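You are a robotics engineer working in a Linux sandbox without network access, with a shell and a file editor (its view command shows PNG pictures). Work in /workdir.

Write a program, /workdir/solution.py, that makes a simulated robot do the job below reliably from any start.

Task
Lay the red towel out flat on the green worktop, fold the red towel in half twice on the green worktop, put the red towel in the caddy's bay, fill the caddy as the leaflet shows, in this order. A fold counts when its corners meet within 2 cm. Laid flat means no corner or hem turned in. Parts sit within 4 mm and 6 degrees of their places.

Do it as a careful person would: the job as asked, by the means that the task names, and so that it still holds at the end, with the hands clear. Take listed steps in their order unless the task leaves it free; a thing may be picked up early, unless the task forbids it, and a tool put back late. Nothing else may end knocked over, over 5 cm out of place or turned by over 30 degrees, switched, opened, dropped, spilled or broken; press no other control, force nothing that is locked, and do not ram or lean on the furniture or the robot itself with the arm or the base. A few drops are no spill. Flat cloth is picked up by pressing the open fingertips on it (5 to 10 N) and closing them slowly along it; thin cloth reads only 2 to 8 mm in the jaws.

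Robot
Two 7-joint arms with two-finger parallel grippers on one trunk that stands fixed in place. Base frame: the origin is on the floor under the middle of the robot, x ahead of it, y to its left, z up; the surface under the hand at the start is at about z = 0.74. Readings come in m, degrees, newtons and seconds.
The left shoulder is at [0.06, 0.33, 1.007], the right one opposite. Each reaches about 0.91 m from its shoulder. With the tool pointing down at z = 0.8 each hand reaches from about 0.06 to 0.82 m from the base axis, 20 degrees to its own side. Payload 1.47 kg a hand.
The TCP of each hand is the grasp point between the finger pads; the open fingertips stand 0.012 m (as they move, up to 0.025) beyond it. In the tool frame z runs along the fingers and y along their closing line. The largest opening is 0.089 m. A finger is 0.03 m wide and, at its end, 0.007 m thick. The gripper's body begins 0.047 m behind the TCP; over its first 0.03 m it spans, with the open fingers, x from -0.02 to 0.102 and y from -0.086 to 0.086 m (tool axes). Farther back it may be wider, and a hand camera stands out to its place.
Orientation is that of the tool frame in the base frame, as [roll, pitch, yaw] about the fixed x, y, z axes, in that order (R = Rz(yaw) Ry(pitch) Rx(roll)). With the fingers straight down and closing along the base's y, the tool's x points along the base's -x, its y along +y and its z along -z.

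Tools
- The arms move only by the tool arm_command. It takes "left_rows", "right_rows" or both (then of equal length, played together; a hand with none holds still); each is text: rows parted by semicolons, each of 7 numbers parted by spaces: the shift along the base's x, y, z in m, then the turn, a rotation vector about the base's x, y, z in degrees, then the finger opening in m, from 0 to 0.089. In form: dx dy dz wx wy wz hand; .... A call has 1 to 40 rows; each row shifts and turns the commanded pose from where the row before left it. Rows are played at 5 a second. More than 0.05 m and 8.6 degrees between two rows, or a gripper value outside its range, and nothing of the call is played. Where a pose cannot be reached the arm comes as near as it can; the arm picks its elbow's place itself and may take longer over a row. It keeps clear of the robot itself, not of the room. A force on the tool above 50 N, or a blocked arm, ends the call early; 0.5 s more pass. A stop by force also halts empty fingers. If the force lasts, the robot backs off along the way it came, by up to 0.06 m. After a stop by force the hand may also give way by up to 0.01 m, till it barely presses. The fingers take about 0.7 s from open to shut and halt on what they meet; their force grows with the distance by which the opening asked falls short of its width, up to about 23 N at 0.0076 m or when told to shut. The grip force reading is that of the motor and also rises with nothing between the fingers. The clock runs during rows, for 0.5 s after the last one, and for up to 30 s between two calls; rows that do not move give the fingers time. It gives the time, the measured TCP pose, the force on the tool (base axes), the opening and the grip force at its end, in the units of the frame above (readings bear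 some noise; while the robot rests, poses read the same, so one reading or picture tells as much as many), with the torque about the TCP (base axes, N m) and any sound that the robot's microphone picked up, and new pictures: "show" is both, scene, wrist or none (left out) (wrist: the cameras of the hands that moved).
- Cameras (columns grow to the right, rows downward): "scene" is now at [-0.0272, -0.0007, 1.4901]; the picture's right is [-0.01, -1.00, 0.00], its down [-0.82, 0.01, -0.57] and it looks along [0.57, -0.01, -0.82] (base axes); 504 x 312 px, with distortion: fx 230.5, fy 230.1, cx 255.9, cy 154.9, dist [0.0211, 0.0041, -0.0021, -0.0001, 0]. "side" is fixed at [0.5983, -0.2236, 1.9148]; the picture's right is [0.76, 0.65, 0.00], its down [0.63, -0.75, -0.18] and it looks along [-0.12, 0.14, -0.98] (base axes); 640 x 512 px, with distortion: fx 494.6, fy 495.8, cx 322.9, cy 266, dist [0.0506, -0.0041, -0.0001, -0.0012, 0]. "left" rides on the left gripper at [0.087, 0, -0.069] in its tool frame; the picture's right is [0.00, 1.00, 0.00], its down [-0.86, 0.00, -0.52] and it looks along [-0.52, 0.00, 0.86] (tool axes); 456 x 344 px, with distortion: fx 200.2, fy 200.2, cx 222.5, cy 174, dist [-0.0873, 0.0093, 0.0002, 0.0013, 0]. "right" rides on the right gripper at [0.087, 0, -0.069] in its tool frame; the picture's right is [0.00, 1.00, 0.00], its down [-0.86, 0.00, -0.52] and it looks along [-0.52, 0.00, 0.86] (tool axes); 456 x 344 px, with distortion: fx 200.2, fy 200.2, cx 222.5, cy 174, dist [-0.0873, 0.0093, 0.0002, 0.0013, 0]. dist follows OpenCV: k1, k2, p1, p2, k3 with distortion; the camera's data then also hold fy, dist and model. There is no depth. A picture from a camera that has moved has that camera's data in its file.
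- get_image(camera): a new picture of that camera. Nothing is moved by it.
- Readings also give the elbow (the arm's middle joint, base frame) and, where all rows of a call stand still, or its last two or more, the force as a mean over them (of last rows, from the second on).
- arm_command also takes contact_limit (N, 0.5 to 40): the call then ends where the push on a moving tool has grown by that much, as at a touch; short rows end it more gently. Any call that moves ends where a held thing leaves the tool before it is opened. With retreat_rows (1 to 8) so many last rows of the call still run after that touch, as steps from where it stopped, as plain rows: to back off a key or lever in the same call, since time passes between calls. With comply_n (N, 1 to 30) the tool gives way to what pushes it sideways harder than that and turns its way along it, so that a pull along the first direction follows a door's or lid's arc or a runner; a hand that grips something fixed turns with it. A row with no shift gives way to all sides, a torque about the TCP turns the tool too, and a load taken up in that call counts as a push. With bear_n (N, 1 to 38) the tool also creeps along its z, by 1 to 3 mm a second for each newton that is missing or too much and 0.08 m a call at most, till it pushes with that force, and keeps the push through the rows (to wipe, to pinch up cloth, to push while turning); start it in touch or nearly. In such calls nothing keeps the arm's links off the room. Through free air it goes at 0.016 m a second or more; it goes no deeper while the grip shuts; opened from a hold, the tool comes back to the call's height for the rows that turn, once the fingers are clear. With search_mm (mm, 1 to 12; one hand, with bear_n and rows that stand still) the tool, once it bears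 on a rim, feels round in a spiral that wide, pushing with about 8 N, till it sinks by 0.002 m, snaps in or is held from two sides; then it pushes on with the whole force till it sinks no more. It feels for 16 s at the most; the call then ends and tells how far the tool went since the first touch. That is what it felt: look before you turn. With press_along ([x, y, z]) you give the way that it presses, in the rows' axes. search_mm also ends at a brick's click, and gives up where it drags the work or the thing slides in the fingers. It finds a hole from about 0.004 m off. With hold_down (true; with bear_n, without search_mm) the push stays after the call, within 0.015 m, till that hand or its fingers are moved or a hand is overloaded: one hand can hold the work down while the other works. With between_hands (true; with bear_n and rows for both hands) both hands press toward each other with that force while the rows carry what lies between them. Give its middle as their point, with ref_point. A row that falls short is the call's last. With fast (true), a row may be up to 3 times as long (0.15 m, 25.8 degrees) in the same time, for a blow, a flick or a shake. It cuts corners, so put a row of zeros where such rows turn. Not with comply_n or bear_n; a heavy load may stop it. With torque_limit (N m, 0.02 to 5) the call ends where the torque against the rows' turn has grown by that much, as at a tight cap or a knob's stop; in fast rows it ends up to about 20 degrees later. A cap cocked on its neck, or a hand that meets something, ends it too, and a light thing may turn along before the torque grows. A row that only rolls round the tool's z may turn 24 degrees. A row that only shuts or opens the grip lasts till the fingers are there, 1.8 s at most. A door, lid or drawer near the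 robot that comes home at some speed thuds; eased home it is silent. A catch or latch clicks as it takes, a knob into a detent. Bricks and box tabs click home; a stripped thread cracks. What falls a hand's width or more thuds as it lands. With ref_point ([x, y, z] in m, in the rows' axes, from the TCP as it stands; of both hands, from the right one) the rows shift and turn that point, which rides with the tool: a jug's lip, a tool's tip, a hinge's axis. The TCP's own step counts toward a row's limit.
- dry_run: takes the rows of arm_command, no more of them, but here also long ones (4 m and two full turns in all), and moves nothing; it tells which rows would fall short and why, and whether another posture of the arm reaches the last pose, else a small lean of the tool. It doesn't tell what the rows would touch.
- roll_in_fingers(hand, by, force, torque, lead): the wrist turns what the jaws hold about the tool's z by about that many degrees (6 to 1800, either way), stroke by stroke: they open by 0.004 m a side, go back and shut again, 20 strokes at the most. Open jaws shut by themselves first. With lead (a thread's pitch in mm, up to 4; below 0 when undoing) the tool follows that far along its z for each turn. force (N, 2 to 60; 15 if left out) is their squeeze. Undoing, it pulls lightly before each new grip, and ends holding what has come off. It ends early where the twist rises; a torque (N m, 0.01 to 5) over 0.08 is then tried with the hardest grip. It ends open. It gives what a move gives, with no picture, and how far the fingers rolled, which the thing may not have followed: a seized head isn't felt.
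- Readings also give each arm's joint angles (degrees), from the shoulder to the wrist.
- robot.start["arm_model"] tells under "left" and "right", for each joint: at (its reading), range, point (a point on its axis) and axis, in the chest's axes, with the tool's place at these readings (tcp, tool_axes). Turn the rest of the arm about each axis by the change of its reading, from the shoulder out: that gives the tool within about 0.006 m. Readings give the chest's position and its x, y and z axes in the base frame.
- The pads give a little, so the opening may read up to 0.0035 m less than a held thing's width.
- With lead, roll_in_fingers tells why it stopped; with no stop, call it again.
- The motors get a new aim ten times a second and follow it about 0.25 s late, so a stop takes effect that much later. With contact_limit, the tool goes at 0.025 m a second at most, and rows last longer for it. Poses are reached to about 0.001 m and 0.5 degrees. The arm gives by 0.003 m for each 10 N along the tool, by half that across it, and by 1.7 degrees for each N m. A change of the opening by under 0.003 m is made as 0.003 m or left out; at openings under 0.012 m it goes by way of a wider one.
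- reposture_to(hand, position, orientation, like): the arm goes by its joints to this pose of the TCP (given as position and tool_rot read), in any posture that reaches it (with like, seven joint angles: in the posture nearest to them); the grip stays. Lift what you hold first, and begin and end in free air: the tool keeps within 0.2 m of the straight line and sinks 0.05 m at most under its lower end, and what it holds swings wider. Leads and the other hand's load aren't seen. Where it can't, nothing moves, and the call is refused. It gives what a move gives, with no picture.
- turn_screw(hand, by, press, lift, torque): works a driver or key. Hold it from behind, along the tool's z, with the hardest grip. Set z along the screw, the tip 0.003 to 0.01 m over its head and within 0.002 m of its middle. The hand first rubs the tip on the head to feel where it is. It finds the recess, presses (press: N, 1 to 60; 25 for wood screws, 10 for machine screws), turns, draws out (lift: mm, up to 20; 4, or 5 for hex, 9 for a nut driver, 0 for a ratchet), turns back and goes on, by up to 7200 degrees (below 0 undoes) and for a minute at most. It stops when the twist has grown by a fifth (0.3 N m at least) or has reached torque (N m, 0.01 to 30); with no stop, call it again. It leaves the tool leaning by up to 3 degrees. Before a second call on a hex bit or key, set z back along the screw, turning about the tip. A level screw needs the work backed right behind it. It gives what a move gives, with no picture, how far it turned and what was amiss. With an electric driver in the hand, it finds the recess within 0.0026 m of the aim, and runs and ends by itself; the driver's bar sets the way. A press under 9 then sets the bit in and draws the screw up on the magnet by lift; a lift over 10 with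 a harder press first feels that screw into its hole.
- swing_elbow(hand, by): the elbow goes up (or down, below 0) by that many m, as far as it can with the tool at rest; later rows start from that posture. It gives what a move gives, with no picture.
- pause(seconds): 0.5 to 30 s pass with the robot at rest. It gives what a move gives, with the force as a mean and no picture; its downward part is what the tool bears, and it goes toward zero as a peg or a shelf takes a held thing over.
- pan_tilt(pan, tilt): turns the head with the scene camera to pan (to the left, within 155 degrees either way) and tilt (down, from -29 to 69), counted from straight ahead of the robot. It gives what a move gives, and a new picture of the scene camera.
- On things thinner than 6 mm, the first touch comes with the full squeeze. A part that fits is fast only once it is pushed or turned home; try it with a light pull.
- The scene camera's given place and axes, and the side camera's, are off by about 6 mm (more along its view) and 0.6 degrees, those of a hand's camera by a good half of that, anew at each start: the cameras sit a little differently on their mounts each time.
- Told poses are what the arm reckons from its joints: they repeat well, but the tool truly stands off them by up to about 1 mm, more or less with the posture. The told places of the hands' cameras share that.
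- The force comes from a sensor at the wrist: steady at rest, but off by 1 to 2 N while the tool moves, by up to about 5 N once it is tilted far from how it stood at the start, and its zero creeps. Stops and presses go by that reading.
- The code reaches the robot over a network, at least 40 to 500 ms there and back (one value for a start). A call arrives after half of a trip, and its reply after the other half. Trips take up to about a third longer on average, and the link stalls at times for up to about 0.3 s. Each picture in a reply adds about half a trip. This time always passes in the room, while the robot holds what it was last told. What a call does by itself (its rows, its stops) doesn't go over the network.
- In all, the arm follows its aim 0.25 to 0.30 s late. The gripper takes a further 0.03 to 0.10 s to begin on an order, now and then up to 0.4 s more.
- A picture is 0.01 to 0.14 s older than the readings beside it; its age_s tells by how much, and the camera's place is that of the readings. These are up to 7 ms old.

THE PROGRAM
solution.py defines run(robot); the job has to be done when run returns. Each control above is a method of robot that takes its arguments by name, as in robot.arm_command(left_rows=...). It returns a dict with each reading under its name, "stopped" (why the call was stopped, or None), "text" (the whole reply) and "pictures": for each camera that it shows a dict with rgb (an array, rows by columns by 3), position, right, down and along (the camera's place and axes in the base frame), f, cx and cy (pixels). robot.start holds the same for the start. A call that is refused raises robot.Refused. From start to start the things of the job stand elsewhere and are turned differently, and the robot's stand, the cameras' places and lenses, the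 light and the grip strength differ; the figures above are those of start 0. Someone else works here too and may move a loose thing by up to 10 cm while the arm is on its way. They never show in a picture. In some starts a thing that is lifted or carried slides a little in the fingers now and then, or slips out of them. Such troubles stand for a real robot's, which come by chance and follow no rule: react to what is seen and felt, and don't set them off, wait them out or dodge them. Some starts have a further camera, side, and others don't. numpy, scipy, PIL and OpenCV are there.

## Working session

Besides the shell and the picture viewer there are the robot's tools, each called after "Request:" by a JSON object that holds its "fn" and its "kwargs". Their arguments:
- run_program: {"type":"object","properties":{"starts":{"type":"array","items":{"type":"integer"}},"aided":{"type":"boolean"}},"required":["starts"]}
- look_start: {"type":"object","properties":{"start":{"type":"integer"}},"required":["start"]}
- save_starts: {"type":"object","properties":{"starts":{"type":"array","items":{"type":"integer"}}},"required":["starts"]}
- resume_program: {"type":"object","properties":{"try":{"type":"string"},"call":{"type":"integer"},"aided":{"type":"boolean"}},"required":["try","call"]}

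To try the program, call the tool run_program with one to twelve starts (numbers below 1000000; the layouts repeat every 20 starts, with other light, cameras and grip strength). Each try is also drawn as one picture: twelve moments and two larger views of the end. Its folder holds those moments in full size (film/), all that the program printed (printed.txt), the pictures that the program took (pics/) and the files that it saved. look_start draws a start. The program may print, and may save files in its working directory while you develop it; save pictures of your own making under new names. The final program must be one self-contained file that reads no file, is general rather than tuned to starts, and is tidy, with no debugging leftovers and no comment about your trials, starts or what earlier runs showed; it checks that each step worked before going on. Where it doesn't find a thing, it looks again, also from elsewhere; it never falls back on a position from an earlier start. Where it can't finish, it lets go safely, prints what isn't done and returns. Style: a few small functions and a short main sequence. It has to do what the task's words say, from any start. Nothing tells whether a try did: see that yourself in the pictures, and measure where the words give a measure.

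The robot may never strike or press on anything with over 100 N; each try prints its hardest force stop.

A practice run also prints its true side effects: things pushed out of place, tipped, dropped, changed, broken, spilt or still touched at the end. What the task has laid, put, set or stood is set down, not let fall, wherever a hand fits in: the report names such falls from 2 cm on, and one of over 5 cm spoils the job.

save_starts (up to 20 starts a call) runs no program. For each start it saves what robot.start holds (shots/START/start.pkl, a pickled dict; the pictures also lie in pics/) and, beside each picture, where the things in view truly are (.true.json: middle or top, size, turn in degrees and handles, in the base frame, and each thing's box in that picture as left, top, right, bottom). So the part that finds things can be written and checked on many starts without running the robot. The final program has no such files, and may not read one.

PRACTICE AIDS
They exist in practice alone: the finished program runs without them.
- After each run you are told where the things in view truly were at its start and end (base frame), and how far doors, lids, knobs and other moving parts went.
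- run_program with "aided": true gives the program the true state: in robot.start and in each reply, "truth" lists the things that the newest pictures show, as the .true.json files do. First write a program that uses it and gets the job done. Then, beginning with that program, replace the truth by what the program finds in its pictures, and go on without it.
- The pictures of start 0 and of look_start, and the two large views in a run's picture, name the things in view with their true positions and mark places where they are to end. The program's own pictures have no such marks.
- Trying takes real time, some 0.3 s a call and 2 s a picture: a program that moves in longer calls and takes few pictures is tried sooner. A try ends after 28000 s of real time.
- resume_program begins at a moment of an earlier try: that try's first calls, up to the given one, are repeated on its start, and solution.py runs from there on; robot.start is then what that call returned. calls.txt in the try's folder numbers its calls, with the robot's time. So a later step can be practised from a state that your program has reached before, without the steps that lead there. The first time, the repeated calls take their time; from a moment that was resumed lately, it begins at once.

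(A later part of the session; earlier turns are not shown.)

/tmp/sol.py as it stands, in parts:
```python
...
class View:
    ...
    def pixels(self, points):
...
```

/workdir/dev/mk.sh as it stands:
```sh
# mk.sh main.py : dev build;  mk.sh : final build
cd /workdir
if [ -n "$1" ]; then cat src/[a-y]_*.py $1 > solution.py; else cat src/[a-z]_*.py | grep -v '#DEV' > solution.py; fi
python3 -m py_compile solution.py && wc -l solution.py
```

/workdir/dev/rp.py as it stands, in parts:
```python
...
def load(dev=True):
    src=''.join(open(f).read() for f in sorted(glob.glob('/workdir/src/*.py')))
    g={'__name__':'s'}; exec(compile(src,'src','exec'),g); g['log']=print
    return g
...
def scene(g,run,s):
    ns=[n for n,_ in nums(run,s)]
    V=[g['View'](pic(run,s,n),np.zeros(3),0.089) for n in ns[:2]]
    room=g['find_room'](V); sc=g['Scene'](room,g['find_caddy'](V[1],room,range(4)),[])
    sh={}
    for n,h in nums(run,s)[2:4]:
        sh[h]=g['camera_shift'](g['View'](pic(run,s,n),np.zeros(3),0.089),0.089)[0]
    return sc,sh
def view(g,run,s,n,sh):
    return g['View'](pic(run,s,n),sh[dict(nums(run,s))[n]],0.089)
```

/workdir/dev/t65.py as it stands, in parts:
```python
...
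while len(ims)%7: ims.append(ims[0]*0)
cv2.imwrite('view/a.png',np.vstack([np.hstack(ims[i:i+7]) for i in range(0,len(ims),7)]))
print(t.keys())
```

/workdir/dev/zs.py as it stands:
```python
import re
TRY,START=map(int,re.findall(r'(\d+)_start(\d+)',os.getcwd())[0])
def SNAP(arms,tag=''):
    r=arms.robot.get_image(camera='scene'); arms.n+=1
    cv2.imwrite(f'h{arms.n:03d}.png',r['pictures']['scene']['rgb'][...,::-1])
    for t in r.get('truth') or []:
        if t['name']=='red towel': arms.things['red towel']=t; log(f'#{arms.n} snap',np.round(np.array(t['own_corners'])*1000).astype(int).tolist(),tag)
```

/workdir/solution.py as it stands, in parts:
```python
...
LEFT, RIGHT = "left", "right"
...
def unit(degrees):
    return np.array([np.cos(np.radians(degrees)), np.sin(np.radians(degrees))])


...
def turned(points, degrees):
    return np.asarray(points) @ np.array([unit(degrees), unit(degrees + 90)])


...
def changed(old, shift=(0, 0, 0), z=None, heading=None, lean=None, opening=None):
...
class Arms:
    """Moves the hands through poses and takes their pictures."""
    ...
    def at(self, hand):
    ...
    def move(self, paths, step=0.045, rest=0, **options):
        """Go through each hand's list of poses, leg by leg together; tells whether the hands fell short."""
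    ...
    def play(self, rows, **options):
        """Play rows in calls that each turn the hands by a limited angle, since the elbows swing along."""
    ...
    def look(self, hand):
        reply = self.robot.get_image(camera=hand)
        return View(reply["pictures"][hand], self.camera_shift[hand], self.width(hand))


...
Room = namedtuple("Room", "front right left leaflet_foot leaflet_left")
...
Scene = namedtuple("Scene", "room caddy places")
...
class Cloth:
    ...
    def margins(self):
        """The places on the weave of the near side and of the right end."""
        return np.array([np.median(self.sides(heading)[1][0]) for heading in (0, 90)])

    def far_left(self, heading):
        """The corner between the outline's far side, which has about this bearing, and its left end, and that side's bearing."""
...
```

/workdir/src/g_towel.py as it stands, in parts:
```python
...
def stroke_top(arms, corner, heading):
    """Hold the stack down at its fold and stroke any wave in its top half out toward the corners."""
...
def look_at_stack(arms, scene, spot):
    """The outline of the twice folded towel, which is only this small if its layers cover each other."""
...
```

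```bash
cd /workdir; for d in runs/05[1-6]_*; do n=$(grep -c '^shake\|^unfold' $d/log.txt); if [ $n -gt 0 ]; then echo "$d draws $(grep -c '^draw' $d/log.txt) unf $n laid $(grep -c '^laid' $d/log.txt) :: $(grep '^unfold\|^shake\|^flat\|^FAILED' $d/log.txt | cut -c1-28 | tr '\n' '|' | cut -c1-420)"; fi; done; sed -n '/^def pinch_top_layer/,/^def take_from_bay/p' dev/g_towel_063_withredo.py; sed -n '/^def stow/,/^def put/p' runs/048_start*0/solution.py | head -40; sed -n '/^def scooping/,/^def run/p' runs/039_*/solution.py | head -60
```

```text
runs/051_start61 draws 5 unf 2 laid 2 :: flat 9.6 [0.441 0.296]|flat 5.0 [0.441 0.296]|unfold 0.21 [0.217 0.15 ]|unfold 0.11 [0.146 0.129]|FAILED the robot refused a m|
runs/051_start62 draws 7 unf 4 laid 1 :: flat 3.1 [0.442 0.296]|FAILED the towel's corners d|unfold 0.23 [0.231 0.153]|unfold 0.21 [0.251 0.15 ]|unfold 0.25 [0.25  0.158]|unfold 0.3 [0.326 0.159]|FAILED tugs|
runs/051_start63 draws 6 unf 4 laid 1 :: flat 4.4 [0.441 0.296]|unfold 0.21 [0.253 0.147]|unfold 0.33 [0.389 0.148]|unfold 0.35 [0.377 0.162]|unfold 0.44 [0.338 0.269]|FAILED tugs|
runs/051_start64 draws 6 unf 4 laid 1 :: flat 6.3 [0.442 0.296]|unfold 0.19 [0.218 0.148]|unfold 0.12 [0.156 0.125]|unfold 0.38 [0.364 0.186]|unfold 0.41 [0.355 0.204]|FAILED tugs|
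runs/051_start65 draws 10 unf 4 laid 2 :: flat 5.1 [0.441 0.296]|FAILED the towel did not com|unfold 0.2 [0.213 0.173]|unfold 0.25 [0.238 0.204]|unfold 0.24 [0.309 0.157]|unfold 0.2 [0.221 0.163]|FAILED tugs|
runs/051_start66 draws 10 unf 4 laid 2 :: flat 59.5 [0.436 0.294]|flat 4.2 [0.442 0.295]|unfold 0.2 [0.213 0.149]|unfold 0.13 [0.166 0.134]|unfold 0.24 [0.233 0.176]|unfold 0.17 [0.234 0.132]|FAILED tugs|
runs/051_start68 draws 6 unf 4 laid 2 :: flat 30.5 [0.438 0.295]|flat 2.7 [0.442 0.295]|unfold 0.21 [0.22  0.149]|unfold 0.37 [0.355 0.15 ]|unfold 0.23 [0.25  0.195]|unfold 0.22 [0.275 0.166]|FAILED the left hand did not|
runs/051_start70 draws 10 unf 4 laid 2 :: flat 47.8 [0.439 0.295]|flat 4.4 [0.442 0.295]|unfold 0.17 [0.215 0.147]|unfold 0.33 [0.369 0.144]|unfold 0.39 [0.335 0.195]|unfold 0.2 [0.269 0.196]|FAILED tugs|
runs/051_start71 draws 9 unf 4 laid 2 :: flat 23.3 [0.441 0.296]|flat 5.9 [0.439 0.295]|unfold 0.19 [0.213 0.151]|unfold 0.21 [0.233 0.148]|unfold 0.21 [0.292 0.144]|unfold 0.21 [0.277 0.144]|FAILED tugs|
runs/051_start72 draws 6 unf 4 laid 1 :: flat 5.4 [0.442 0.295]|unfold 0.18 [0.221 0.147]|unfold 0.12 [0.152 0.132]|unfold 0.34 [0.369 0.168]|unfold 0.19 [0.343 0.103]|FAILED tugs|
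runs/051_start74 draws 7 unf 4 laid 1 :: flat 6.5 [0.443 0.296]|FAILED the towel's corners d|unfold 0.21 [0.228 0.151]|unfold 0.22 [0.242 0.157]|unfold 0.27 [0.247 0.171]|unfold 0.23 [0.263 0.151]|FAILED tugs|
runs/051_start75 draws 5 unf 4 laid 2 :: flat 3.5 [0.442 0.297]|unfold 0.19 [0.217 0.148]|unfold 0.11 [0.158 0.136]|unfold 0.34 [0.38  0.164]|unfold 0.36 [0.387 0.178]|FAILED the left hand did not|
runs/053_start101 draws 7 unf 4 laid 2 :: flat 10.0 [0.442 0.296]|flat 4.5 [0.442 0.296]|FAILED the strip's end was n|unfold 0.26 [0.267 0.152]|unfold 0.18 [0.207 0.151]|unfold 0.23 [0.267 0.15 ]|unfold 0.21 [0.275 0.135]|FAILED tugs|
runs/053_start102 draws 5 unf 4 laid 1 :: flat 4.0 [0.44  0.296]|FAILED the strip's end was n|unfold 0.28 [0.264 0.161]|unfold 0.19 [0.208 0.159]|unfold 0.15 [0.187 0.131]|unfold 0.29 [0.314 0.153]|FAILED tugs|
runs/053_start103 draws 5 unf 4 laid 1 :: flat 5.3 [0.441 0.297]|FAILED the strip's end was n|unfold 0.24 [0.265 0.154]|unfold 0.23 [0.281 0.146]|unfold 0.21 [0.279 0.142]|unfold 0.2 [0.285 0.147]|FAILED tugs|
runs/053_start104 draws 5 unf 4 laid 1 :: flat 5.1 [0.441 0.296]|FAILED the strip's end was n|unfold 0.26 [0.262 0.152]|unfold 0.23 [0.218 0.197]|unfold 0.29 [0.355 0.167]|unfold 0.22 [0.252 0.165]|FAILED tugs|
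runs/053_start105 draws 5 unf 4 laid 1 :: flat 5.0 [0.441 0.296]|FAILED the strip's end was n|unfold 0.25 [0.284 0.151]|unfold 0.19 [0.206 0.142]|unfold 0.16 [0.197 0.142]|unfold 0.25 [0.27  0.156]|FAILED tugs|
runs/053_start106 draws 5 unf 4 laid 2 :: flat 57.0 [0.436 0.296]|flat 4.0 [0.439 0.296]|FAILED the strip's end was n|unfold 0.28 [0.288 0.15 ]|unfold 0.2 [0.208 0.159]|unfold 0.15 [0.184 0.143]|unfold 0.12 [0.151 0.133]|FAILED tugs|
runs/053_start108 draws 4 unf 4 laid 1 :: flat 3.6 [0.441 0.295]|unfold 0.17 [0.214 0.151]|unfold 0.15 [0.166 0.147]|unfold 0.18 [0.176 0.16 ]|unfold 0.3 [0.299 0.169]|FAILED tugs|
runs/053_start110 draws 7 unf 4 laid 2 :: flat 50.7 [0.439 0.295]|flat 3.8 [0.441 0.296]|FAILED the strip's end was n|unfold 0.27 [0.267 0.149]|unfold 0.18 [0.2   0.162]|unfold 0.17 [0.196 0.148]|unfold 0.24 [0.314 0.137]|FAILED tugs|
runs/053_start111 draws 4 unf 4 laid 1 :: flat 4.5 [0.441 0.296]|FAILED the strip's end was n|unfold 0.24 [0.265 0.152]|unfold 0.19 [0.201 0.185]|unfold 0.33 [0.365 0.16 ]|unfold 0.22 [0.403 0.112]|FAILED tugs|
runs/053_start112 draws 7 unf 4 laid 2 :: flat 29.0 [0.438 0.295]|flat 6.2 [0.441 0.295]|FAILED the strip's end was n|unfold 0.28 [0.296 0.16 ]|unfold 0.21 [0.205 0.162]|unfold 0.14 [0.158 0.155]|unfold 0.18 [0.211 0.148]|FAILED tugs|
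runs/053_start114 draws 5 unf 4 laid 1 :: flat 5.8 [0.441 0.297]|FAILED the strip's end was n|unfold 0.29 [0.278 0.152]|unfold 0.19 [0.199 0.17 ]|unfold 0.15 [0.177 0.151]|unfold 0.16 [0.219 0.143]|FAILED tugs|
runs/053_start115 draws 5 unf 4 laid 1 :: flat 5.4 [0.441 0.296]|FAILED the strip's end was n|unfold 0.25 [0.264 0.162]|unfold 0.3 [0.324 0.157]|unfold 0.24 [0.219 0.218]|unfold 0.24 [0.293 0.144]|FAILED tugs|
def pinch_top_layer(arms, grips):
    """Raise a ridge and shut the fingers ever higher up on it, till only its outer layer is between them."""
    pinch(arms, grips, 5)
    for _ in range(8):
        log('pinched', [arms.width(h) for h in grips])  #DEV
        thick = {hand: changed(arms.at(hand), opening=0.018) for hand in grips if arms.width(hand) > 0.0033}
        if not thick:
            return
        arms.move({hand: [p, p, changed(p, (0, 0, 0.005)), changed(p, (0, 0, 0.005), opening=0)] for hand, p in thick.items()}, rest=2)


def turn_over(arms, spots, heading, way, radius):
    """Pinch the top layer at these spots and turn it over, like a page, toward a bearing."""
    grips = {hand: changed(holding(hand, xy, TOUCH + 0.004, turnable(hand, xy, heading)), opening=0.066) for hand, xy in spots.items()}
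    for hand, grip in grips.items():
        travel(arms, hand, changed(grip, z=0.84), 0.88)
    pinch_top_layer(arms, grips)
    arc = [(radius * (1 - np.cos(angle)) * unit(way), TOUCH + 0.02 + 0.85 * radius * np.sin(angle)) for angle in np.radians([30, 60, 90, 120, 150, 180])]
    arms.move({hand: [holding(hand, spots[hand] + shift, z, grip[3]) for shift, z in arc] for hand, grip in grips.items()}, 0.025)
    arms.move({hand: [changed(arms.at(hand), opening=0.06)] for hand in grips}, rest=2)
    arms.move({hand: [changed(arms.at(hand), (0, 0, 0.07))] for hand in grips}, 0.03)
    SNAP(arms, 'turned')  #DEV


def take_from_bay(arms, scene, spot):
def stow(arms, scene, stack, wide=0.088, inset=0.02):
    """Take the stack by its closed end and draw it into the bay, in over the caddy's rim."""
    heading, local = stack.frame(90)
    grip = pose(stack.middle + (np.percentile(local[:, 0], 8) + inset) * unit(heading), TOUCH + 0.005, heading - 180, wide)
    travel(arms, RIGHT, changed(grip, z=0.84), 0.86)
    pinch(arms, {RIGHT: grip}, {RIGHT: np.zeros(2)}, 10)
    log('pinched', [arms.width(RIGHT)])  #DEV
    SNAP(arms, 'gripped')  #DEV
    way = -45 + wrap(scene.caddy[2] + 90 + 45, 180)

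    def over_bay(ahead, z, lean):
        return in_reach(RIGHT, pose(on_caddy(scene.caddy, BAY) + ahead * unit(way), z, way, 0, lean * unit(way)), way)

    here = arms.at(RIGHT)
    if inset > 0.06:
        carry(arms, {RIGHT: [changed(here, z=0.91), over_bay(0, 0.91, 0)]}, 0.025, 2)
        SNAP(arms, 'hanging')  #DEV
        carry(arms, {RIGHT: [over_bay(0, 0.783, 0)]}, 0.02)
    else:
        lifted = [in_reach(RIGHT, changed(here, z=z, lean=lean * unit(here[3])), here[3]) for z, lean in ((0.82, 0), (1.0, 20))]
        carry(arms, {RIGHT: lifted + [over_bay(-0.1, 1.03, 30)]}, 0.03, 2)
        SNAP(arms, 'hanging')  #DEV
        end = 0.105 - inset
        carry(arms, {RIGHT: [over_bay(-0.1, 0.95, 30), over_bay(-0.01, 0.85, 25), over_bay(end - 0.025, 0.8, 20), over_bay(end, 0.783, 15)]}, 0.02)
    SNAP(arms, 'in bay')  #DEV
    smooth_out(arms, {RIGHT: np.zeros(2)}, wide)
    look_from(arms, RIGHT, on_caddy(scene.caddy, BAY), 0.3); log('stowed')  #DEV


# ---------------------------------------------------------------- filling the caddy

OVER_ITEMS = 0.95


def survey_items(arms, room, index):
    """The caddy and the condiments, looking on from further places until the one that is due is found."""
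    spots = [(0.17, 0.45, 0), (0.2, 0.2, 0), (0.2, 0.33, 90), (0.12, 0.3, 0), (0.22, 0.7, 0)]
    views = []
    for x, y, heading in spots:
        views.append(look_from(arms, RIGHT, (room.front + x, room.right + y), 0.44, heading))
def scooping(xy, z, heading, lean, opening):
    """The pose whose lower fingertip ends at this place, pointing along a heading."""
    p = pose(xy, z, heading - 90, opening, lean * unit(heading))
    return changed(p, -0.025 * attitude(p).apply(UP) + (opening / 2 + 0.007) * np.append(np.cos(np.radians(lean)) * unit(heading), np.sin(np.radians(lean))))
def arch(arms, scene, strip, inset=0.07, to=0.04, force=8):
    ends = strip.halving_line(90, (0, 0.02), 0)
    heading = bearing(ends[1] - ends[0])
    grip = pose(ends[0] + inset * unit(heading), TOUCH + 0.005, heading, 0.088)
    travel(arms, LEFT, changed(grip, z=0.83), 0.86)
    wait = scooping(ends[0] - 0.04 * unit(heading), TABLE + 0.015, heading, 45, 0.04)
    travel(arms, RIGHT, wait, 0.9)
    arms.look(RIGHT)
    arms.move({LEFT: [changed(grip, (0, 0, 0.025)), grip]})
    slide_fingers(arms, {LEFT: np.zeros(2)}, [0.088, *np.linspace(0.088, to, 8), to], force)
    arms.look(RIGHT); arms.look(LEFT)
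    return ends[0], heading
def run(robot):
```

```bash
cd /workdir; cat > dev/t66.py <<'E'
import sys; sys.path.insert(0,'dev'); from rp import *
g=load(); g['log']=lambda *a:None
def rect(v,rgb,m,z,r=0.14,step=0.0006):
    xy=g['grid'](m-r,m+r,step)
    rows,cols=v.pixels(np.dstack([xy,np.full(xy.shape[:2],z)])).astype(np.float32)
    return np.ascontiguousarray(cv2.remap(rgb,cols,rows,cv2.INTER_CUBIC)[::-1,::-1,::-1])[:466,:466]
sc,sh=scene(g,76,406); ims=[]
for n,m in ((134,(0.4,0.25)),(137,(0.37,0.08)),(161,(0.37,0.06)),(167,(0.37,0.04)),(193,(0.37,0.04)),(205,(0.44,-0.21))):
    im=rect(view(g,76,406,n,sh),pic(76,406,n)['rgb'],np.array(m),0.745); cv2.putText(im,str(n),(3,14),0,0.5,(0,255,255),1); ims.append(im)
cv2.imwrite('view/a.png',np.vstack([np.hstack(ims[:3]),np.hstack(ims[3:])]))
E
python3 dev/t66.py
```

```text
(no output)
```

View /workdir/view/a.png

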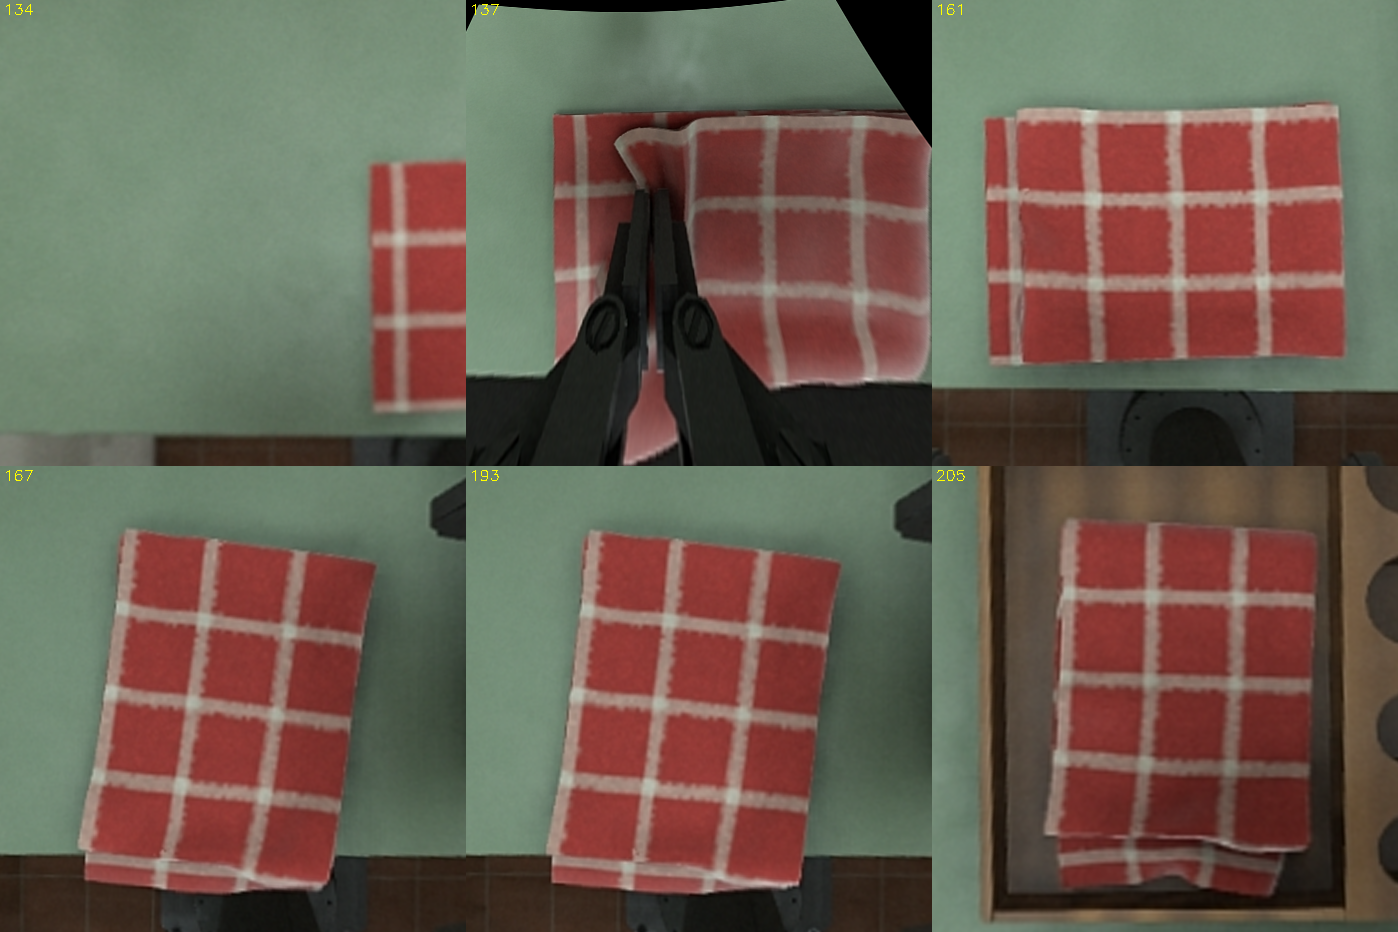

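```bash
cd /workdir; for r in 64 65 66 73 75; do python3 dev/t28.py $r | grep -A1 'corner' | grep -v '^--' | paste - - | sed 's/  */ /g' | cut -c1-230; done; sed -n '108,128p' runs/076_start406/calls.txt | tr '\n' ';'
```

```text
 #78 corner 501,167,90 -2,-3|6,0 #81 [51,58]>-7,7 rel21 	 #91 stack 158,229 -2,-2|6,-7 halves -8,14 MAX 21 p66 shu20 LB0.02 rai33 han35 in 30 ope29 bay 6130 0 #112 stowed MAX 29 | END MAX 29 
 #95 corner 458,128,90 -3,1|16,-4 #98 [51,58]>-5,-2 rel77 	 #108 stack 239,161 -3,1|146,16 halves 16,16 MAX 147 #108 FAILED the towel's corners do not meet fai147 | END MAX 147 
164 f5.0 sk16.7 sk11.1 sk4.9 tugs2 shear5,3 p80,29 ope513 p108 ope512 p108 ope510 #72 FAILED the fold line could not be pinched fai510 | END MAX 510 	 #116 corner 504,93,90 -4,-2|3,1 #119 [51,58]>-3,-3 rel8 
 #129 stack 154,224 -4,-2|5,-6 halves 0,-3 MAX 9 p111 shu13 LB0.09 rai14 han13 in 14 ope60 bay 5893 0 #149 stowed MAX 60 | END MAX 60 	 #109 corner 443,178,90 -5,7|2,2 #112 [51,58]>-3,-6 rel21 
 #122 stack 154,223 -7,9|3,2 halves 0,4 MAX 13 p117 shu8 LB0.11 rai9 han10 in 11 ope14 bay 6423 0 #143 stowed MAX 13 | END MAX 13 	 #83 corner 419,174,90 -4,1|3,0 #86 [51,58]>-10,-3 rel15 
 #96 stack 155,225 -4,1|5,-4 halves -8,0 MAX 13 p99 shu16 LB0.02 rai21 han21 in 18 ope16 bay 6021 0 #117 stowed MAX 16 | END MAX 16 	 #117 corner 502,95,89 -5,7|6,0 #120 [51,58]>-2,-4 rel17 
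 #130 stack 152,223 -8,13|6,0 halves -3,6 MAX 17 p81 shu5 LB0.05 rai5 han8 in 8 ope14 bay 5657 0 #151 stowed MAX 12 | END MAX 12 	 #86 corner 415,126,89 -3,8|4,0 #89 [51,58]>-3,-6 rel19 
 #99 stack 155,224 -8,12|5,0 halves 2,7 MAX 15 p112 shu12 LB0.1 rai12 han14 in 14 ope15 bay 6277 0 #120 stowed MAX 14 | END MAX 14 	 #120 corner 503,98,88 -6,9|4,-3 #123 [51,58]>0,-5 rel16 
 #133 stack 153,224 -7,8|4,-3 halves -4,6 MAX 16 p92 shu2 LB0.07 rai3 han4 in 4 ope12 bay 5670 0 #153 stowed MAX 20 | END MAX 20 	 #78 corner 415,216,91 -5,-2|3,-1 #81 [51,58]>-4,-5 rel26 
 #91 stack 156,225 -6,-2|9,-14 halves 4,-8 MAX 18 p104 shu5 LB0.08 rai6 han5 in 5 ope24 bay 6304 0 #113 stowed MAX 25 | END MAX 25 	 #88 corner 453,211,88 -6,10|3,-1 #91 [51,58]>-7,-1 rel8 
 #101 stack 155,224 -3,3|3,0 halves 5,0 MAX 8 p77 shu6 LB0.03 rai14 han16 in 14 ope10 bay 5649 0 #122 stowed MAX 9 | END MAX 9 	
 #104 corner 549,169,89 -5,11|3,-2 #107 [52,60]>-9,-2 rel27 	 #117 stack 157,224 -4,-1|4,-1 halves -3,19 MAX 23 p108 shu18 LB0.17 rai18 han22 in 21 ope27 REC bay 6294 0 #138 stowed MAX 24 | END MAX 24 
 #89 corner 415,192,90 -3,-4|6,-1 #92 [52,60]>-2,-4 rel9 	 #102 stack 153,226 -3,-4|7,-6 halves -2,0 MAX 9 p112 shu12 LB0.24 rai16 han15 in 15 ope15 bay 5853 0 #123 stowed MAX 13 | END MAX 13 
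 #83 corner 545,115,91 -4,-2|4,-4 #86 [52,60]>-5,-1 rel10 	 #96 stack 156,224 -6,-2|2,-3 halves -5,-4 MAX 10 p112 shu13 LB0.16 rai18 han349 in 238 ope238 REC bay 6537 2108 #117 stowed MAX 239 #117 FAILED the towel did not come to 
 #84 corner 493,124,90 -4,-2|3,-1 #87 [52,60]>-8,-2 rel23 	 #97 stack 156,223 -4,-2|5,-6 halves -4,-2 MAX 9 p112 shu9 LB0.07 rai19 han19 in 19 ope11 bay 5970 0 #115 stowed MAX 11 | END MAX 11 
 #134 corner 497,151,91 -5,-2|6,1 #137 [52,60]>-10,-3 rel6 	 #147 stack 154,224 -4,-2|3,-2 halves 0,-3 MAX 6 p108 shu5 LB0.03 rai7 han8 in 8 ope8 bay 5346 0 #167 stowed MAX 10 | END MAX 10 
 #177 corner 435,61,89 9,-5|4,-2 #181 [52,60]>-5,-4 rel16 	 #191 stack 158,229 9,-5|8,-5 halves -8,-3 MAX 17 p116 shu17 LB0.36 rai26 ope13 
 #108 corner 504,108,88 -9,8|3,1 #111 [52,60]>-8,-1 rel10 	 #121 stack 155,224 -6,5|4,1 halves 5,0 MAX 10 p112 shu13 LB0.21 rai18 han19 in 22 ope21 REC bay 6061 0 #143 stowed MAX 36 | END MAX 36 
 #165 corner 552,87,89 -2,-1|5,0 #168 [52,60]>-6,-7 rel11 	 #178 stack 154,223 -3,0|8,-5 halves -2,-2 MAX 9 p107 shu8 LB0.06 rai16 han17 in 18 ope17 REC bay 5631 0 #199 stowed MAX 13 | END MAX 13 
 #86 corner 504,160,89 -2,-2|6,0 #89 [52,60]>0,-6 rel11 	 #99 stack 154,223 -2,-2|10,-6 halves 0,-4 MAX 12 p112 shu9 LB0.0 rai9 han9 in 10 ope18 bay 6411 0 #118 stowed MAX 13 | END MAX 13 
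 #84 corner 449,151,89 -5,-1|3,0 #87 [52,60]>-8,-3 rel12 	 #97 stack 158,227 -4,-1|3,-3 halves -8,0 MAX 12 p68 shu15 LB0.02 rai20 han22 in 19 ope13 REC bay 5907 0 #119 stowed MAX 13 | END MAX 13 
 #82 corner 415,199,90 -4,-3|1,0 #85 [52,60]>-3,-2 rel8 	 #95 stack 155,226 -3,-3|3,-3 halves -1,0 MAX 5 p112 shu8 LB0.05 rai8 han8 in 9 ope10 bay 6315 0 #114 stowed MAX 9 | END MAX 9 
 #102 corner 504,91,90 -4,-2|5,1 #105 [52,60]>-5,-6 rel12 	 #115 stack 155,222 -5,-1|8,-3 halves -2,-2 MAX 10 p121 shu12 LB0.12 rai11 han16 in 19 ope17 REC bay 6193 0 #136 stowed MAX 17 | END MAX 17 
 #110 corner 448,168,89 -5,10|3,2 #113 [52,60]>-3,-1 rel13 	 #123 stack 153,226 -9,8|3,2 halves 4,0 MAX 12 p127 shu7 LB0.08 rai17 han17 in 21 ope20 bay 4434 0 #142 stowed MAX 16 | END MAX 16 
 #84 corner 421,176,90 -2,-2|4,-1 #87 [52,60]>-4,-7 rel12 	 #97 stack 153,222 -2,-2|8,-5 halves -1,-2 MAX 10 p84 shu14 LB0.1 rai15 han13 in 13 ope29 bay 5515 0 #116 stowed MAX 34 | END MAX 34 
 #104 corner 505,94,89 -4,5|6,-1 #107 [52,60]>-5,-6 rel12 	 #117 stack 154,224 -7,8|6,-1 halves 0,4 MAX 12 p88 shu11 LB0.04 rai11 han10 in 9 ope34 bay 5652 0 #136 stowed MAX 34 | END MAX 34 
 #176 corner 415,128,90 -4,18|4,0 #179 [52,60]>-6,-1 rel31 	 #189 stack 155,225 -1,-1|4,0 halves 2,0 MAX 12 p121 shu15 LB0.21 rai21 han20 in 21 ope17 bay 5505 0 #208 stowed MAX 16 | END MAX 16 
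 #133 corner 513,96,88 -8,9|4,-1 #136 [52,60]>-3,-11 rel16 	 #146 stack 155,223 -13,10|4,-1 halves 2,4 MAX 16 p88 shu15 LB0.06 rai15 han16 in 16 ope22 bay 5508 0 #164 stowed MAX 31 | END MAX 31 
 #164 corner 412,211,89 -5,10|1,0 #167 [52,60]>-6,-3 rel19 	 #177 stack 159,233 9,-35|2,1 halves 8,-19 MAX 39 p50 shu39 LB0.0 rai145 han225 in 97 ope101 bay 4818 0 #198 stowed MAX 105 | END MAX 105 
 #112 corner 450,209,88 -5,5|3,-1 #115 [52,60]>-7,-1 rel15 	 #125 stack 162,231 6,-46|3,-1 halves 6,-14 MAX 46 p65 shu49 LB0.0 rai48 han48 in 50 ope46 bay 6170 0 #144 stowed MAX 46 | END MAX 46 
 #132 corner 539,179,90 -5,5|4,-1 #135 [52,60]>-5,-3 rel16 	 #145 stack 154,221 -1,-3|3,-1 halves 4,1 MAX 7 p84 shu11 LB0.06 rai15 han14 in 14 ope13 bay 5358 0 #166 stowed MAX 12 | END MAX 12 
 #81 corner 416,187,90 -6,-5|5,-1 #84 [52,60]>-6,0 rel7 	 #94 stack 155,227 -6,-4|6,-3 halves 0,2 MAX 7 p132 shu10 LB0.08 rai10 han9 in 10 ope14 bay 6151 0 #115 stowed MAX 14 | END MAX 14 
 #81 corner 547,113,91 -5,-2|4,-5 #84 [52,60]>-9,-2 rel9 	 #94 stack 156,226 -6,-2|4,-3 halves -4,0 MAX 9 p128 shu14 LB0.03 rai18 han19 in 21 ope18 bay 5643 0 #112 stowed MAX 12 | END MAX 12 
 #80 corner 500,118,89 -7,-1|3,0 #83 [52,60]>-8,2 rel20 	 #93 stack 161,230 -7,-1|4,-2 halves -10,8 MAX 18 p121 shu18 LB0.11 rai18 han17 in 22 ope29 bay 6260 0 #111 stowed MAX 28 | END MAX 28 
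 #80 corner 505,151,91 -5,-3|5,1 #83 [52,60]>-3,-4 rel8 	 #93 stack 153,224 -5,-3|7,-4 halves 2,-4 MAX 10 p136 shu9 LB0.0 rai11 han11 in 9 ope23 bay 5804 0 #112 stowed MAX 12 | END MAX 12 
 #114 corner 557,95,90 -5,-1|9,-2 #117 [52,60]>-5,-6 rel17 	 #127 stack 154,224 -4,-1|8,-2 halves -2,-2 MAX 10 edg10 edg15 und15 p46 shu17 han14 in 16 ope9 REC bay 6367 0 #154 stowed MAX 9 K M SLIP#187 M S P | END MAX 9 The job is
 #80 corner 497,158,89 -3,-2|3,0 #83 [52,60]>-3,-6 rel15 	 #93 stack 155,224 -3,-1|7,-4 halves -8,0 MAX 13 edg13 edg12 und12 p44 shu20 han19 in 18 ope9 bay 6359 0 #116 stowed MAX 9 K M S P | END MAX 9 The job is done.
 #80 corner 460,140,89 -2,-2|5,0 #84 [52,60]>-2,-6 rel10 	 #94 stack 155,225 -2,-2|8,-5 halves -3,0 MAX 9 edg9 edg9 edg9 und9 p64 shu11 han10 in 13 ope5 REC bay 6348 0 #128 stowed MAX 5 K M S P | END MAX 5 The job is done.
 #109 corner 450,176,89 -6,12|3,1 #112 [52,60]>-5,-1 rel7 	 #122 stack 152,221 -4,6|3,1 halves 0,2 MAX 7 edg7 edg7 edg8 edg8 | END MAX 9 Stopped, since the folded towel could not be slid to the worktop's edge. Not done: lay the to
 #106 corner 506,87,89 -5,7|6,-1 #109 [52,60]>-5,-5 rel14 	 #119 stack 155,223 -6,10|6,0 halves -1,7 MAX 14 edg14 edg16 und16 p43 shu15 han14 in 13 ope11 bay 6334 0 #143 stowed MAX 11 K M S SLIP#197 S P | END MAX 11 The job is don
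 #132 corner 505,94,87 -6,8|4,-1 #135 [52,60]>-6,-5 rel13 	 #145 stack 153,224 -7,9|4,-1 halves -2,5 MAX 13 edg13 edg15 und15 p50 shu15 han15 in 12 ope11 bay 6372 0 #169 stowed MAX 11 K REC M S REC P SLIP#271 P | END MAX 11 The jo
 #85 corner 412,214,91 -3,-2|1,-1 #88 [52,60]>-9,-6 rel16 	 #98 stack 157,228 -3,-2|3,-5 halves -6,-8 MAX 14 edg14 edg14 und14 p43 shu16 han14 in 17 ope11 bay 6338 0 #122 stowed MAX 11 K M S P | END MAX 11 The job is done.
 #133 corner 451,203,88 -5,3|3,-2 #136 [52,60]>-4,3 rel17 	 #146 stack 154,221 -4,3|3,-1 halves -2,9 MAX 14 edg14 edg16 und16 p497 shu16 | END MAX 16 Stopped, since the folded towel could not be picked up. Not done: lay the towel 
 #73 corner 545,168,88 -8,12|5,0 #76 [52,60]>-6,2 rel29 	 #86 stack 158,227 -13,25|5,1 halves -5,9 MAX 28 edg28 edg25 und28 p63 shu22 han22 in 21 ope22 bay 6197 0 #110 stowed MAX 22 K M S S P | END MAX 22 The job is done.
 #81 corner 417,181,91 -6,-3|-1,-1 #84 [52,60]>-5,3 rel8 	 #94 stack 154,225 -6,-3|6,-7 halves 1,1 MAX 9 edg9 edg11 und18 p137 shu36 han39 in 38 ope7 REC bay 6305 0 #122 stowed MAX 7 K M S P | END MAX 7 The job is done.
 #87 corner 552,117,90 -4,-4|6,-3 #90 [52,60]>-5,-4 rel12 	 #100 stack 154,223 -4,-5|4,-4 halves -4,-2 MAX 8 edg8 edg10 und10 p43 shu10 han12 in 13 ope6 REC bay 6374 0 #127 stowed MAX 6 K M S P | END MAX 6 The job is done.
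 #86 corner 448,62,90 -5,-2|3,-1 #89 [52,60]>-3,-5 rel11 	 #99 stack 154,224 -4,-3|9,-3 halves 0,-3 MAX 9 edg9 edg10 und17 p84 shu40 han36 in 38 ope9 bay 6509 0 #122 stowed MAX 9 K M S P | END MAX 9 The job is done.
 #81 corner 451,147,90 -3,-2|6,0 #85 [52,60]>-2,-6 rel9 bef10 str9 str10 	 #112 stack 153,223 -3,-2|7,-4 halves 3,-3 MAX 10 edg10 edg12 und12 p45 shu16 han13 in 16 ope7 bay 6419 0 #135 stowed MAX 7 K M S P SLIP#231 P | END MAX 7 T
 #80 corner 416,203,90 -6,-4|2,-1 #83 [52,60]>-4,-2 rel8 bef7 str7 str8 	 #109 stack 153,225 -6,-5|2,-3 halves 1,-2 MAX 8 p112 shu10 LB0.09 rai11 han11 in 11 ope17 bay 5426 0 #127 stowed MAX 14 K M S P | END MAX 14 The job is done
 #107 corner 452,175,89 -6,11|3,1 #112 [52,60]>-2,-3 rel11 bef11 str9 str8 	 #142 stack 152,222 -6,5|3,1 halves 0,2 MAX 8 edg8 edg11 und11 p44 shu8 han10 in 9 ope7 bay 6250 0 #165 stowed MAX 7 K M S P | END MAX 7 The job is done.
 #87 corner 419,179,90 -5,-2|6,1 #90 [52,60]>-6,-5 rel16 bef15 str13 str11 	 #116 stack 155,225 -4,-2|7,-3 halves -6,-2 MAX 11 p112 shu14 LB0.26 rai22 han318 in 202 ope227 bay 6071 1225 #134 stowed MAX 227 | END MAX 227 Stopped, s
 #108 corner 503,90,90 -5,3|3,0 #115 [52,60]>-3,-2 rel9 bef9 str8 str8 	 #144 stack 153,223 -6,3|3,1 halves 4,0 MAX 8 edg8 edg9 und9 p43 shu16 han23 in 20 ope5 bay 6212 0 #167 stowed MAX 5 K M SLIP#202 M S SLIP#240 S SLIP#263 S #2
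 #135 corner 413,125,90 -6,14|3,1 #139 [52,60]>-5,-2 rel35 bef20 str14 str13 	 #166 stack 153,222 -10,7|2,1 halves 3,3 MAX 13 p115 shu11 LB0.09 rai10 han11 in 12 ope15 bay 6175 0 #185 stowed MAX 14 K SLIP#199 K M S P | END MAX 14 
 #84 corner 415,208,91 -6,-3|4,0 #87 [52,60]>-4,-4 rel10 bef11 str11 str11 	 #113 stack 151,224 -6,-4|6,-5 halves 3,-4 MAX 11 edg11 edg14 und19 p147 shu35 han35 in 37 ope9 bay 6129 0 #136 stowed MAX 9 K M S P SLIP#229 P SLIP#249 P
 #137 corner 456,209,89 -4,6|4,-1 #140 [52,60]>-4,2 rel23 bef18 str13 str12 	 #166 stack 157,222 -3,2|3,-1 halves -7,6 MAX 13 edg13 edg14 und15 p46 shu13 han14 in 13 ope10 bay 6381 0 #189 stowed MAX 10 K M S SLIP#259 S #271 UP SLI
 #81 corner 414,192,91 -5,-4|3,-1 #84 [52,60]>-7,0 rel18 bef18 str18 str18 	 #111 stack 156,230 -5,-4|8,-7 halves -10,6 MAX 18 edg18 edg18 und18 p52 shu20 han19 in 21 ope16 bay 6387 0 #135 stowed MAX 16 K M S P | END MAX 16 The jo
 #80 corner 549,113,91 -8,0|6,-4 #83 [52,60]>-5,-2 rel13 bef10 str8 str8 	 #109 stack 153,223 -8,-2|3,-2 halves -2,-2 MAX 8 edg8 edg10 und10 p44 shu11 han10 in 10 ope7 bay 6334 0 #132 stowed MAX 7 K M S P | END MAX 7 The job is do
 #88 corner 450,58,89 -5,-2|1,-1 #95 [52,60]>-4,-6 rel8 bef8 str8 str8 	 #124 stack 154,223 -4,-3|6,-1 halves 1,-4 MAX 8 edg8 edg13 und13 p43 shu12 han11 in 10 ope5 bay 6232 0 #147 stowed MAX 5 K M S P | END MAX 5 The job is done.
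 #111 corner 506,107,88 -6,9|2,0 #114 [52,60]>-1,1 rel11 bef11 str13 str11 	 #140 stack 152,224 -9,6|2,0 halves 4,1 MAX 11 edg11 edg12 edg12 und12 p64 shu13 han15 in 22 ope7 bay 6369 0 #170 stowed MAX 7 K SLIP#187 K SLIP#203 K M S
108 281.3 s arm_command;109 283.4 s arm_command;110 286.1 s arm_command;111 287.5 s arm_command;112 288.8 s arm_command;113 292.3 s arm_command;114 293.6 s arm_command;115 297.2 s arm_command;116 298.7 s arm_command;117 300.3 s arm_command;118 302.8 s arm_command;119 303.8 s arm_command;120 305.5 s arm_command;121 308.6 s arm_command;122 309.6 s arm_command;123 311.1 s arm_command;124 314.4 s arm_command;125 319.1 s arm_command;126 319.2 s get_image;127 323.3 s arm_command;128 323.4 s get_image;
```

```bash
cd /workdir; sed -n '96,109p' runs/076_start406/calls.txt | tr '\n' ';'; echo; sed -n '40,56p' runs/076_start409/calls.txt | tr '\n' ';'; echo; cp solution.py dev/final_b.py; cp src/g_towel.py dev/g_towel_076.py
cat > dev/t67.py <<'E'
import sys,pickle; sys.path.insert(0,'dev'); from rp import *
g=load(); g['log']=lambda *a:None
sc,sh=scene(g,76,406)
flat=g['Cloth'](view(g,76,406,98,sh),sc); print(flat.margins())
c,h=g['Cloth'](view(g,76,406,134,sh),sc).far_left(90); print(c,h)
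print(g['overhang'](view(g,76,406,137,sh),c,h+90,flat.margins()))
st=g['Cloth'](view(g,76,406,161,sh),sc); c2,h2=st.far_left(90); print(c2,h2,g['overhang'](view(g,76,406,161,sh),c,h+90,flat.margins()))
f=lambda a:[round(float(x),4) for x in a]
print(f"SC=Scene(Room(*{f(sc.room)}),np.array({f(sc.caddy)}),[]); SH={ {k:f(v) for k,v in sh.items()} }; C,H,M=np.array({f(c)}),{float(h)},np.array({f(flat.margins())})",file=open('dev/h406.py','w'))
sc,sh=scene(g,76,409)
print(f"SC=Scene(Room(*{f(sc.room)}),np.array({f(sc.caddy)}),[]); SH={ {k:f(v) for k,v in sh.items()} }",file=open('dev/h409.py','w'))
E
python3 dev/t67.py; cat dev/h406.py
cat > dev/r6m.py <<'E'
def run(robot):
    arms=Arms(robot); arms.camera_shift={k:np.array(v) for k,v in SH.items()}
    corner,heading=C,H; at = partial(on_strip, corner, heading)
    def S(t): SNAP(arms,t); arms.look(RIGHT)
    S('landed')
    here, way = arms.at(RIGHT), unit(heading)
    arms.move({RIGHT: [changed(here, 0.008 * way, opening=0.02)]}, rest=2); S('open')
    arms.move({RIGHT: [changed(here, 0.045 * way, z=here[2] + up, opening=0.02) for up in (0, 0.03)]}, 0.012); S('released')
    arms.move({RIGHT: [at(0.018, 0.05, 0.045), at(0.018, 0.05, 0.015), at(0.012, 0.012, 0.012)]}, 0.015); S('wiped')
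    arms.play({RIGHT: [[0] * 7] * 4}, bear_n=3)
    arms.move({RIGHT: [at(0.012, 0.012, 0.08)]}, 0.025); S('pressed')
    stroke_top(arms, corner, heading)
    look_at_stack(arms,SC,corner + turned([0.075, 0.1], heading + 90))
E
cat dev/zs.py dev/h406.py dev/r6m.py > dev/r6.py; sh dev/mk.sh dev/r6.py
```

```text
96 248.7 s arm_command;97 250.0 s arm_command;98 256.3 s arm_command;99 257.5 s arm_command;100 259.0 s arm_command;101 263.9 s arm_command;102 268.7 s arm_command;103 271.4 s arm_command;104 271.6 s get_image;105 274.7 s arm_command;106 279.8 s arm_command;107 280.0 s get_image;108 281.3 s arm_command;109 283.4 s arm_command;
40 107.0 s arm_command;41 110.7 s arm_command;42 110.9 s get_image;43 115.8 s arm_command;44 117.0 s arm_command;45 123.3 s arm_command;46 124.7 s arm_command;47 130.1 s arm_command;48 130.3 s get_image;49 135.4 s arm_command;50 136.6 s arm_command;51 139.7 s arm_command;52 141.1 s arm_command;53 145.6 s arm_command;54 145.8 s get_image;55 147.6 s swing_elbow;56 149.4 s arm_command;
[-0.127 -0.199]
[0.442 0.169] 91.43247926190638
[-0.007 -0.009]
[0.444 0.169] 90.15695416884851 [-0.003  0.009]
SC=Scene(Room(*[0.272, -0.734, 0.638, 0.636, -0.186]),np.array([0.4593, -0.2428, 270.6246]),[]); SH={'left': [0.0023, -0.0017, 0.0019], 'right': [0.0015, 0.0033, -0.0003]}; C,H,M=np.array([0.4425, 0.1692]),91.43247926190638,np.array([-0.1271, -0.1989])
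1576 solution.py
```

Request:
{"fn": "resume_program", "kwargs": {"try": "076_start406", "call": 106, "aided": true}}

```text
start 406: the program ran to its end; ended at 322 s after 33 calls; force stops 0; side effects: none; picture: runs/077_start406/film.png
truly, at the start (base frame, m): red towel middle [0.546, 0.381, 0.757], its own corners [[0.506, 0.434, 0.741], [0.43, 0.304, 0.741], [0.553, 0.225, 0.741], [0.695, 0.439, 0.741]], 35% lying open; green worktop top [0.56, -0.05, 0.74], turned 90.0 degrees; caddy's bay top [0.463, -0.212, 0.746], turned -89.0 degrees; barbecue caddy middle [0.463, -0.246, 0.757], turned -89.0 degrees; ketchup bottle middle [0.455, -0.509, 0.818], turned 122.0 degrees; mustard bottle middle [0.392, -0.653, 0.818], turned -141.0 degrees; salt pot middle [0.474, -0.661, 0.781], turned -30.0 degrees; pepper pot middle [0.573, -0.514, 0.781], turned 95.0 degrees; leaflet middle [0.734, -0.39, 0.873], turned -90.0 degrees
truly, at the end (base frame, m): red towel middle [0.372, 0.064, 0.745], its own corners [[0.436, 0.118, 0.745], [0.435, 0.106, 0.744], [0.44, 0.17, 0.743], [0.436, 0.169, 0.741]], 26% lying open; green worktop top [0.56, -0.05, 0.74], turned 90.0 degrees; caddy's bay top [0.463, -0.212, 0.746], turned -89.0 degrees; barbecue caddy middle [0.463, -0.246, 0.757], turned -89.0 degrees; ketchup bottle middle [0.455, -0.509, 0.818], turned 122.0 degrees; mustard bottle middle [0.392, -0.653, 0.818], turned -141.0 degrees; salt pot middle [0.474, -0.661, 0.781], turned -30.0 degrees; pepper pot middle [0.573, -0.514, 0.781], turned 95.0 degrees
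```

```bash
cd /workdir; cut -c1-150 runs/077_start406/log.txt; python3 - <<'E'
import pickle,glob,cv2,numpy as np
ims=[]
for f in sorted(glob.glob('runs/077_start406/p*.pkl')):
    p=pickle.load(open(f,'rb')); im=p['pic']['rgb'][...,::-1].copy(); cv2.putText(im,f[-8:],(3,14),0,0.5,(0,255,255),1); ims.append(im)
while len(ims)%4: ims.append(ims[0]*0)
cv2.imwrite('view/a.png',np.vstack([np.hstack(ims[i:i+4]) for i in range(0,len(ims),4)]))
E
```

```text
#1 snap [[433, 117, 744], [432, 93, 744], [440, 168, 743], [437, 168, 741]] landed
#2 look right [[433, 117, 744], [432, 93, 744], [440, 168, 743], [437, 168, 741]] 0.27
#3 t=281.6 (1.8) R [0.392 0.116 0.781] [2 0 0] F[-0.1, -0.1, 0.3] w0.0196 j[ 37  32  18 108 -14  43  61] 
#4 snap [[435, 115, 744], [432, 93, 744], [440, 168, 743], [437, 168, 741]] open
#5 look right [[435, 115, 744], [432, 93, 744], [440, 168, 743], [437, 168, 741]] 0.27
#6 t=284.0 (2.4) R [0.391 0.152 0.812] [2 0 0] F[-0.2, -0.1, 0.1] w0.0196 j[ 40  34  19  99 -14  50  62] 
#7 snap [[436, 118, 745], [431, 101, 744], [440, 168, 743], [437, 168, 741]] released
#8 look right [[436, 118, 745], [431, 101, 744], [440, 168, 743], [437, 168, 741]] 0.26
#9 t=287.1 (3.1) R [0.431 0.157 0.776] [1 0 0] F[0.1, 0.0, 0.3] w0.0 j[ 40  42  16  91 -14  49  60] 
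#10 snap [[437, 124, 744], [435, 107, 744], [440, 168, 743], [437, 168, 741]] wiped
#11 look right [[437, 124, 744], [435, 107, 744], [440, 168, 743], [437, 168, 741]] 0.26
#12 t=289.0 (1.9) R [0.43  0.157 0.771] [1 0 0] F[0.0, -0.1, 0.4] w0.0 j[ 40  42  16  92 -15  48  60] 
#13 t=290.3 (1.3) R [0.43  0.156 0.844] [1 0 0] F[0.1, 0.0, 0.1] w0.0 j[ 39  36  18  89 -12  57  59] 
#14 snap [[437, 123, 745], [434, 106, 744], [440, 168, 743], [437, 167, 741]] pressed
#15 look right [[437, 123, 745], [434, 106, 744], [440, 168, 743], [437, 167, 741]] 0.26
#16 t=294.4 (4.1) R [ 0.422 -0.03   0.806] [-88   0   0] F[-0.2, -0.1, 0.1] w0.0 j[ 38  14   2 128  -1  37 128] 
#17 t=295.7 (1.3) R [ 0.423 -0.031  0.773] [-89   0   0] F[-0.3, -0.5, 0.9] w0.0 j[ 38  19   2 129  -1  32 129] 
#18 t=299.3 (3.6) L [0.426 0.139 0.826] [2 0 0] F[0.1, -0.3, 0.0] w0.0 j[ 33   3  -5 140   0  38  29] 
#19 snap [[437, 123, 745], [434, 106, 744], [440, 168, 743], [437, 167, 741]] before
#20 look left [[437, 123, 745], [434, 106, 744], [440, 168, 743], [437, 167, 741]] 0.26
#21 t=301.2 (1.9) R [ 0.423 -0.031  0.771] [-89   0   0] F[-1.0, -0.8, 7.8] w0.0 j[ 38  19   2 129  -1  32 129] 
#22 t=302.7 (1.5) L [0.425 0.139 0.773] [1 0 0] F[0.2, -0.4, 0.5] w0.0 j[ 36  11  -8 141   3  28  27] 
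#23 t=305.2 (2.5) L [0.425 0.163 0.769] [1 0 0] F[0.3, -0.3, 0.3] w0.0 j[ 34  10  -9 143   4  27  23] 
#24 t=306.3 (1.1) L [0.424 0.164 0.804] [1 0 0] F[0.3, -0.3, 0.2] w0.0 j[ 34   4  -9 143   1  33  26] 
#25 snap [[436, 116, 745], [435, 104, 744], [440, 167, 743], [436, 167, 741]] stroked
#26 t=308.2 (1.9) L [0.425 0.119 0.773] [1 0 0] F[0.4, -0.2, 0.4] w0.0 j[ 36  12  -6 139   3  29  30] 
#27 t=311.2 (3.0) L [0.426 0.164 0.768] [1 0 0] F[0.4, -0.4, 0.2] w0.0 j[ 32  10  -8 143   4  27  23] 
#28 t=312.3 (1.1) L [0.424 0.164 0.805] [2 0 0] F[0.1, -0.2, 0.2] w0.0 j[ 33   4  -8 143   0  33  26] 
#29 snap [[436, 118, 745], [436, 106, 744], [440, 170, 743], [436, 169, 741]] stroked
#30 t=314.0 (1.7) R [ 0.422 -0.032  0.831] [-88   0   0] F[-0.2, 0.0, 0.3] w0.0 j[ 38  11   2 128  -1  41 129] 
#31 t=317.2 (3.2) L [0.38  0.363 1.12 ] [0 0 0] F[0.6, -0.4, 0.3] w0.0888 j[ 24 -32 -21 119 -11  92   6] 
#32 t=321.7 (4.5) R [0.288 0.068 0.914] [ 0 20  0] F[0.7, -0.1, 0.1] w0.0888 j[ 50  -3  17 133 -25  45  84] 
#33 look right [[436, 118, 745], [435, 106, 744], [440, 170, 743], [436, 169, 741]] 0.26
stack [155.463 219.242]
```

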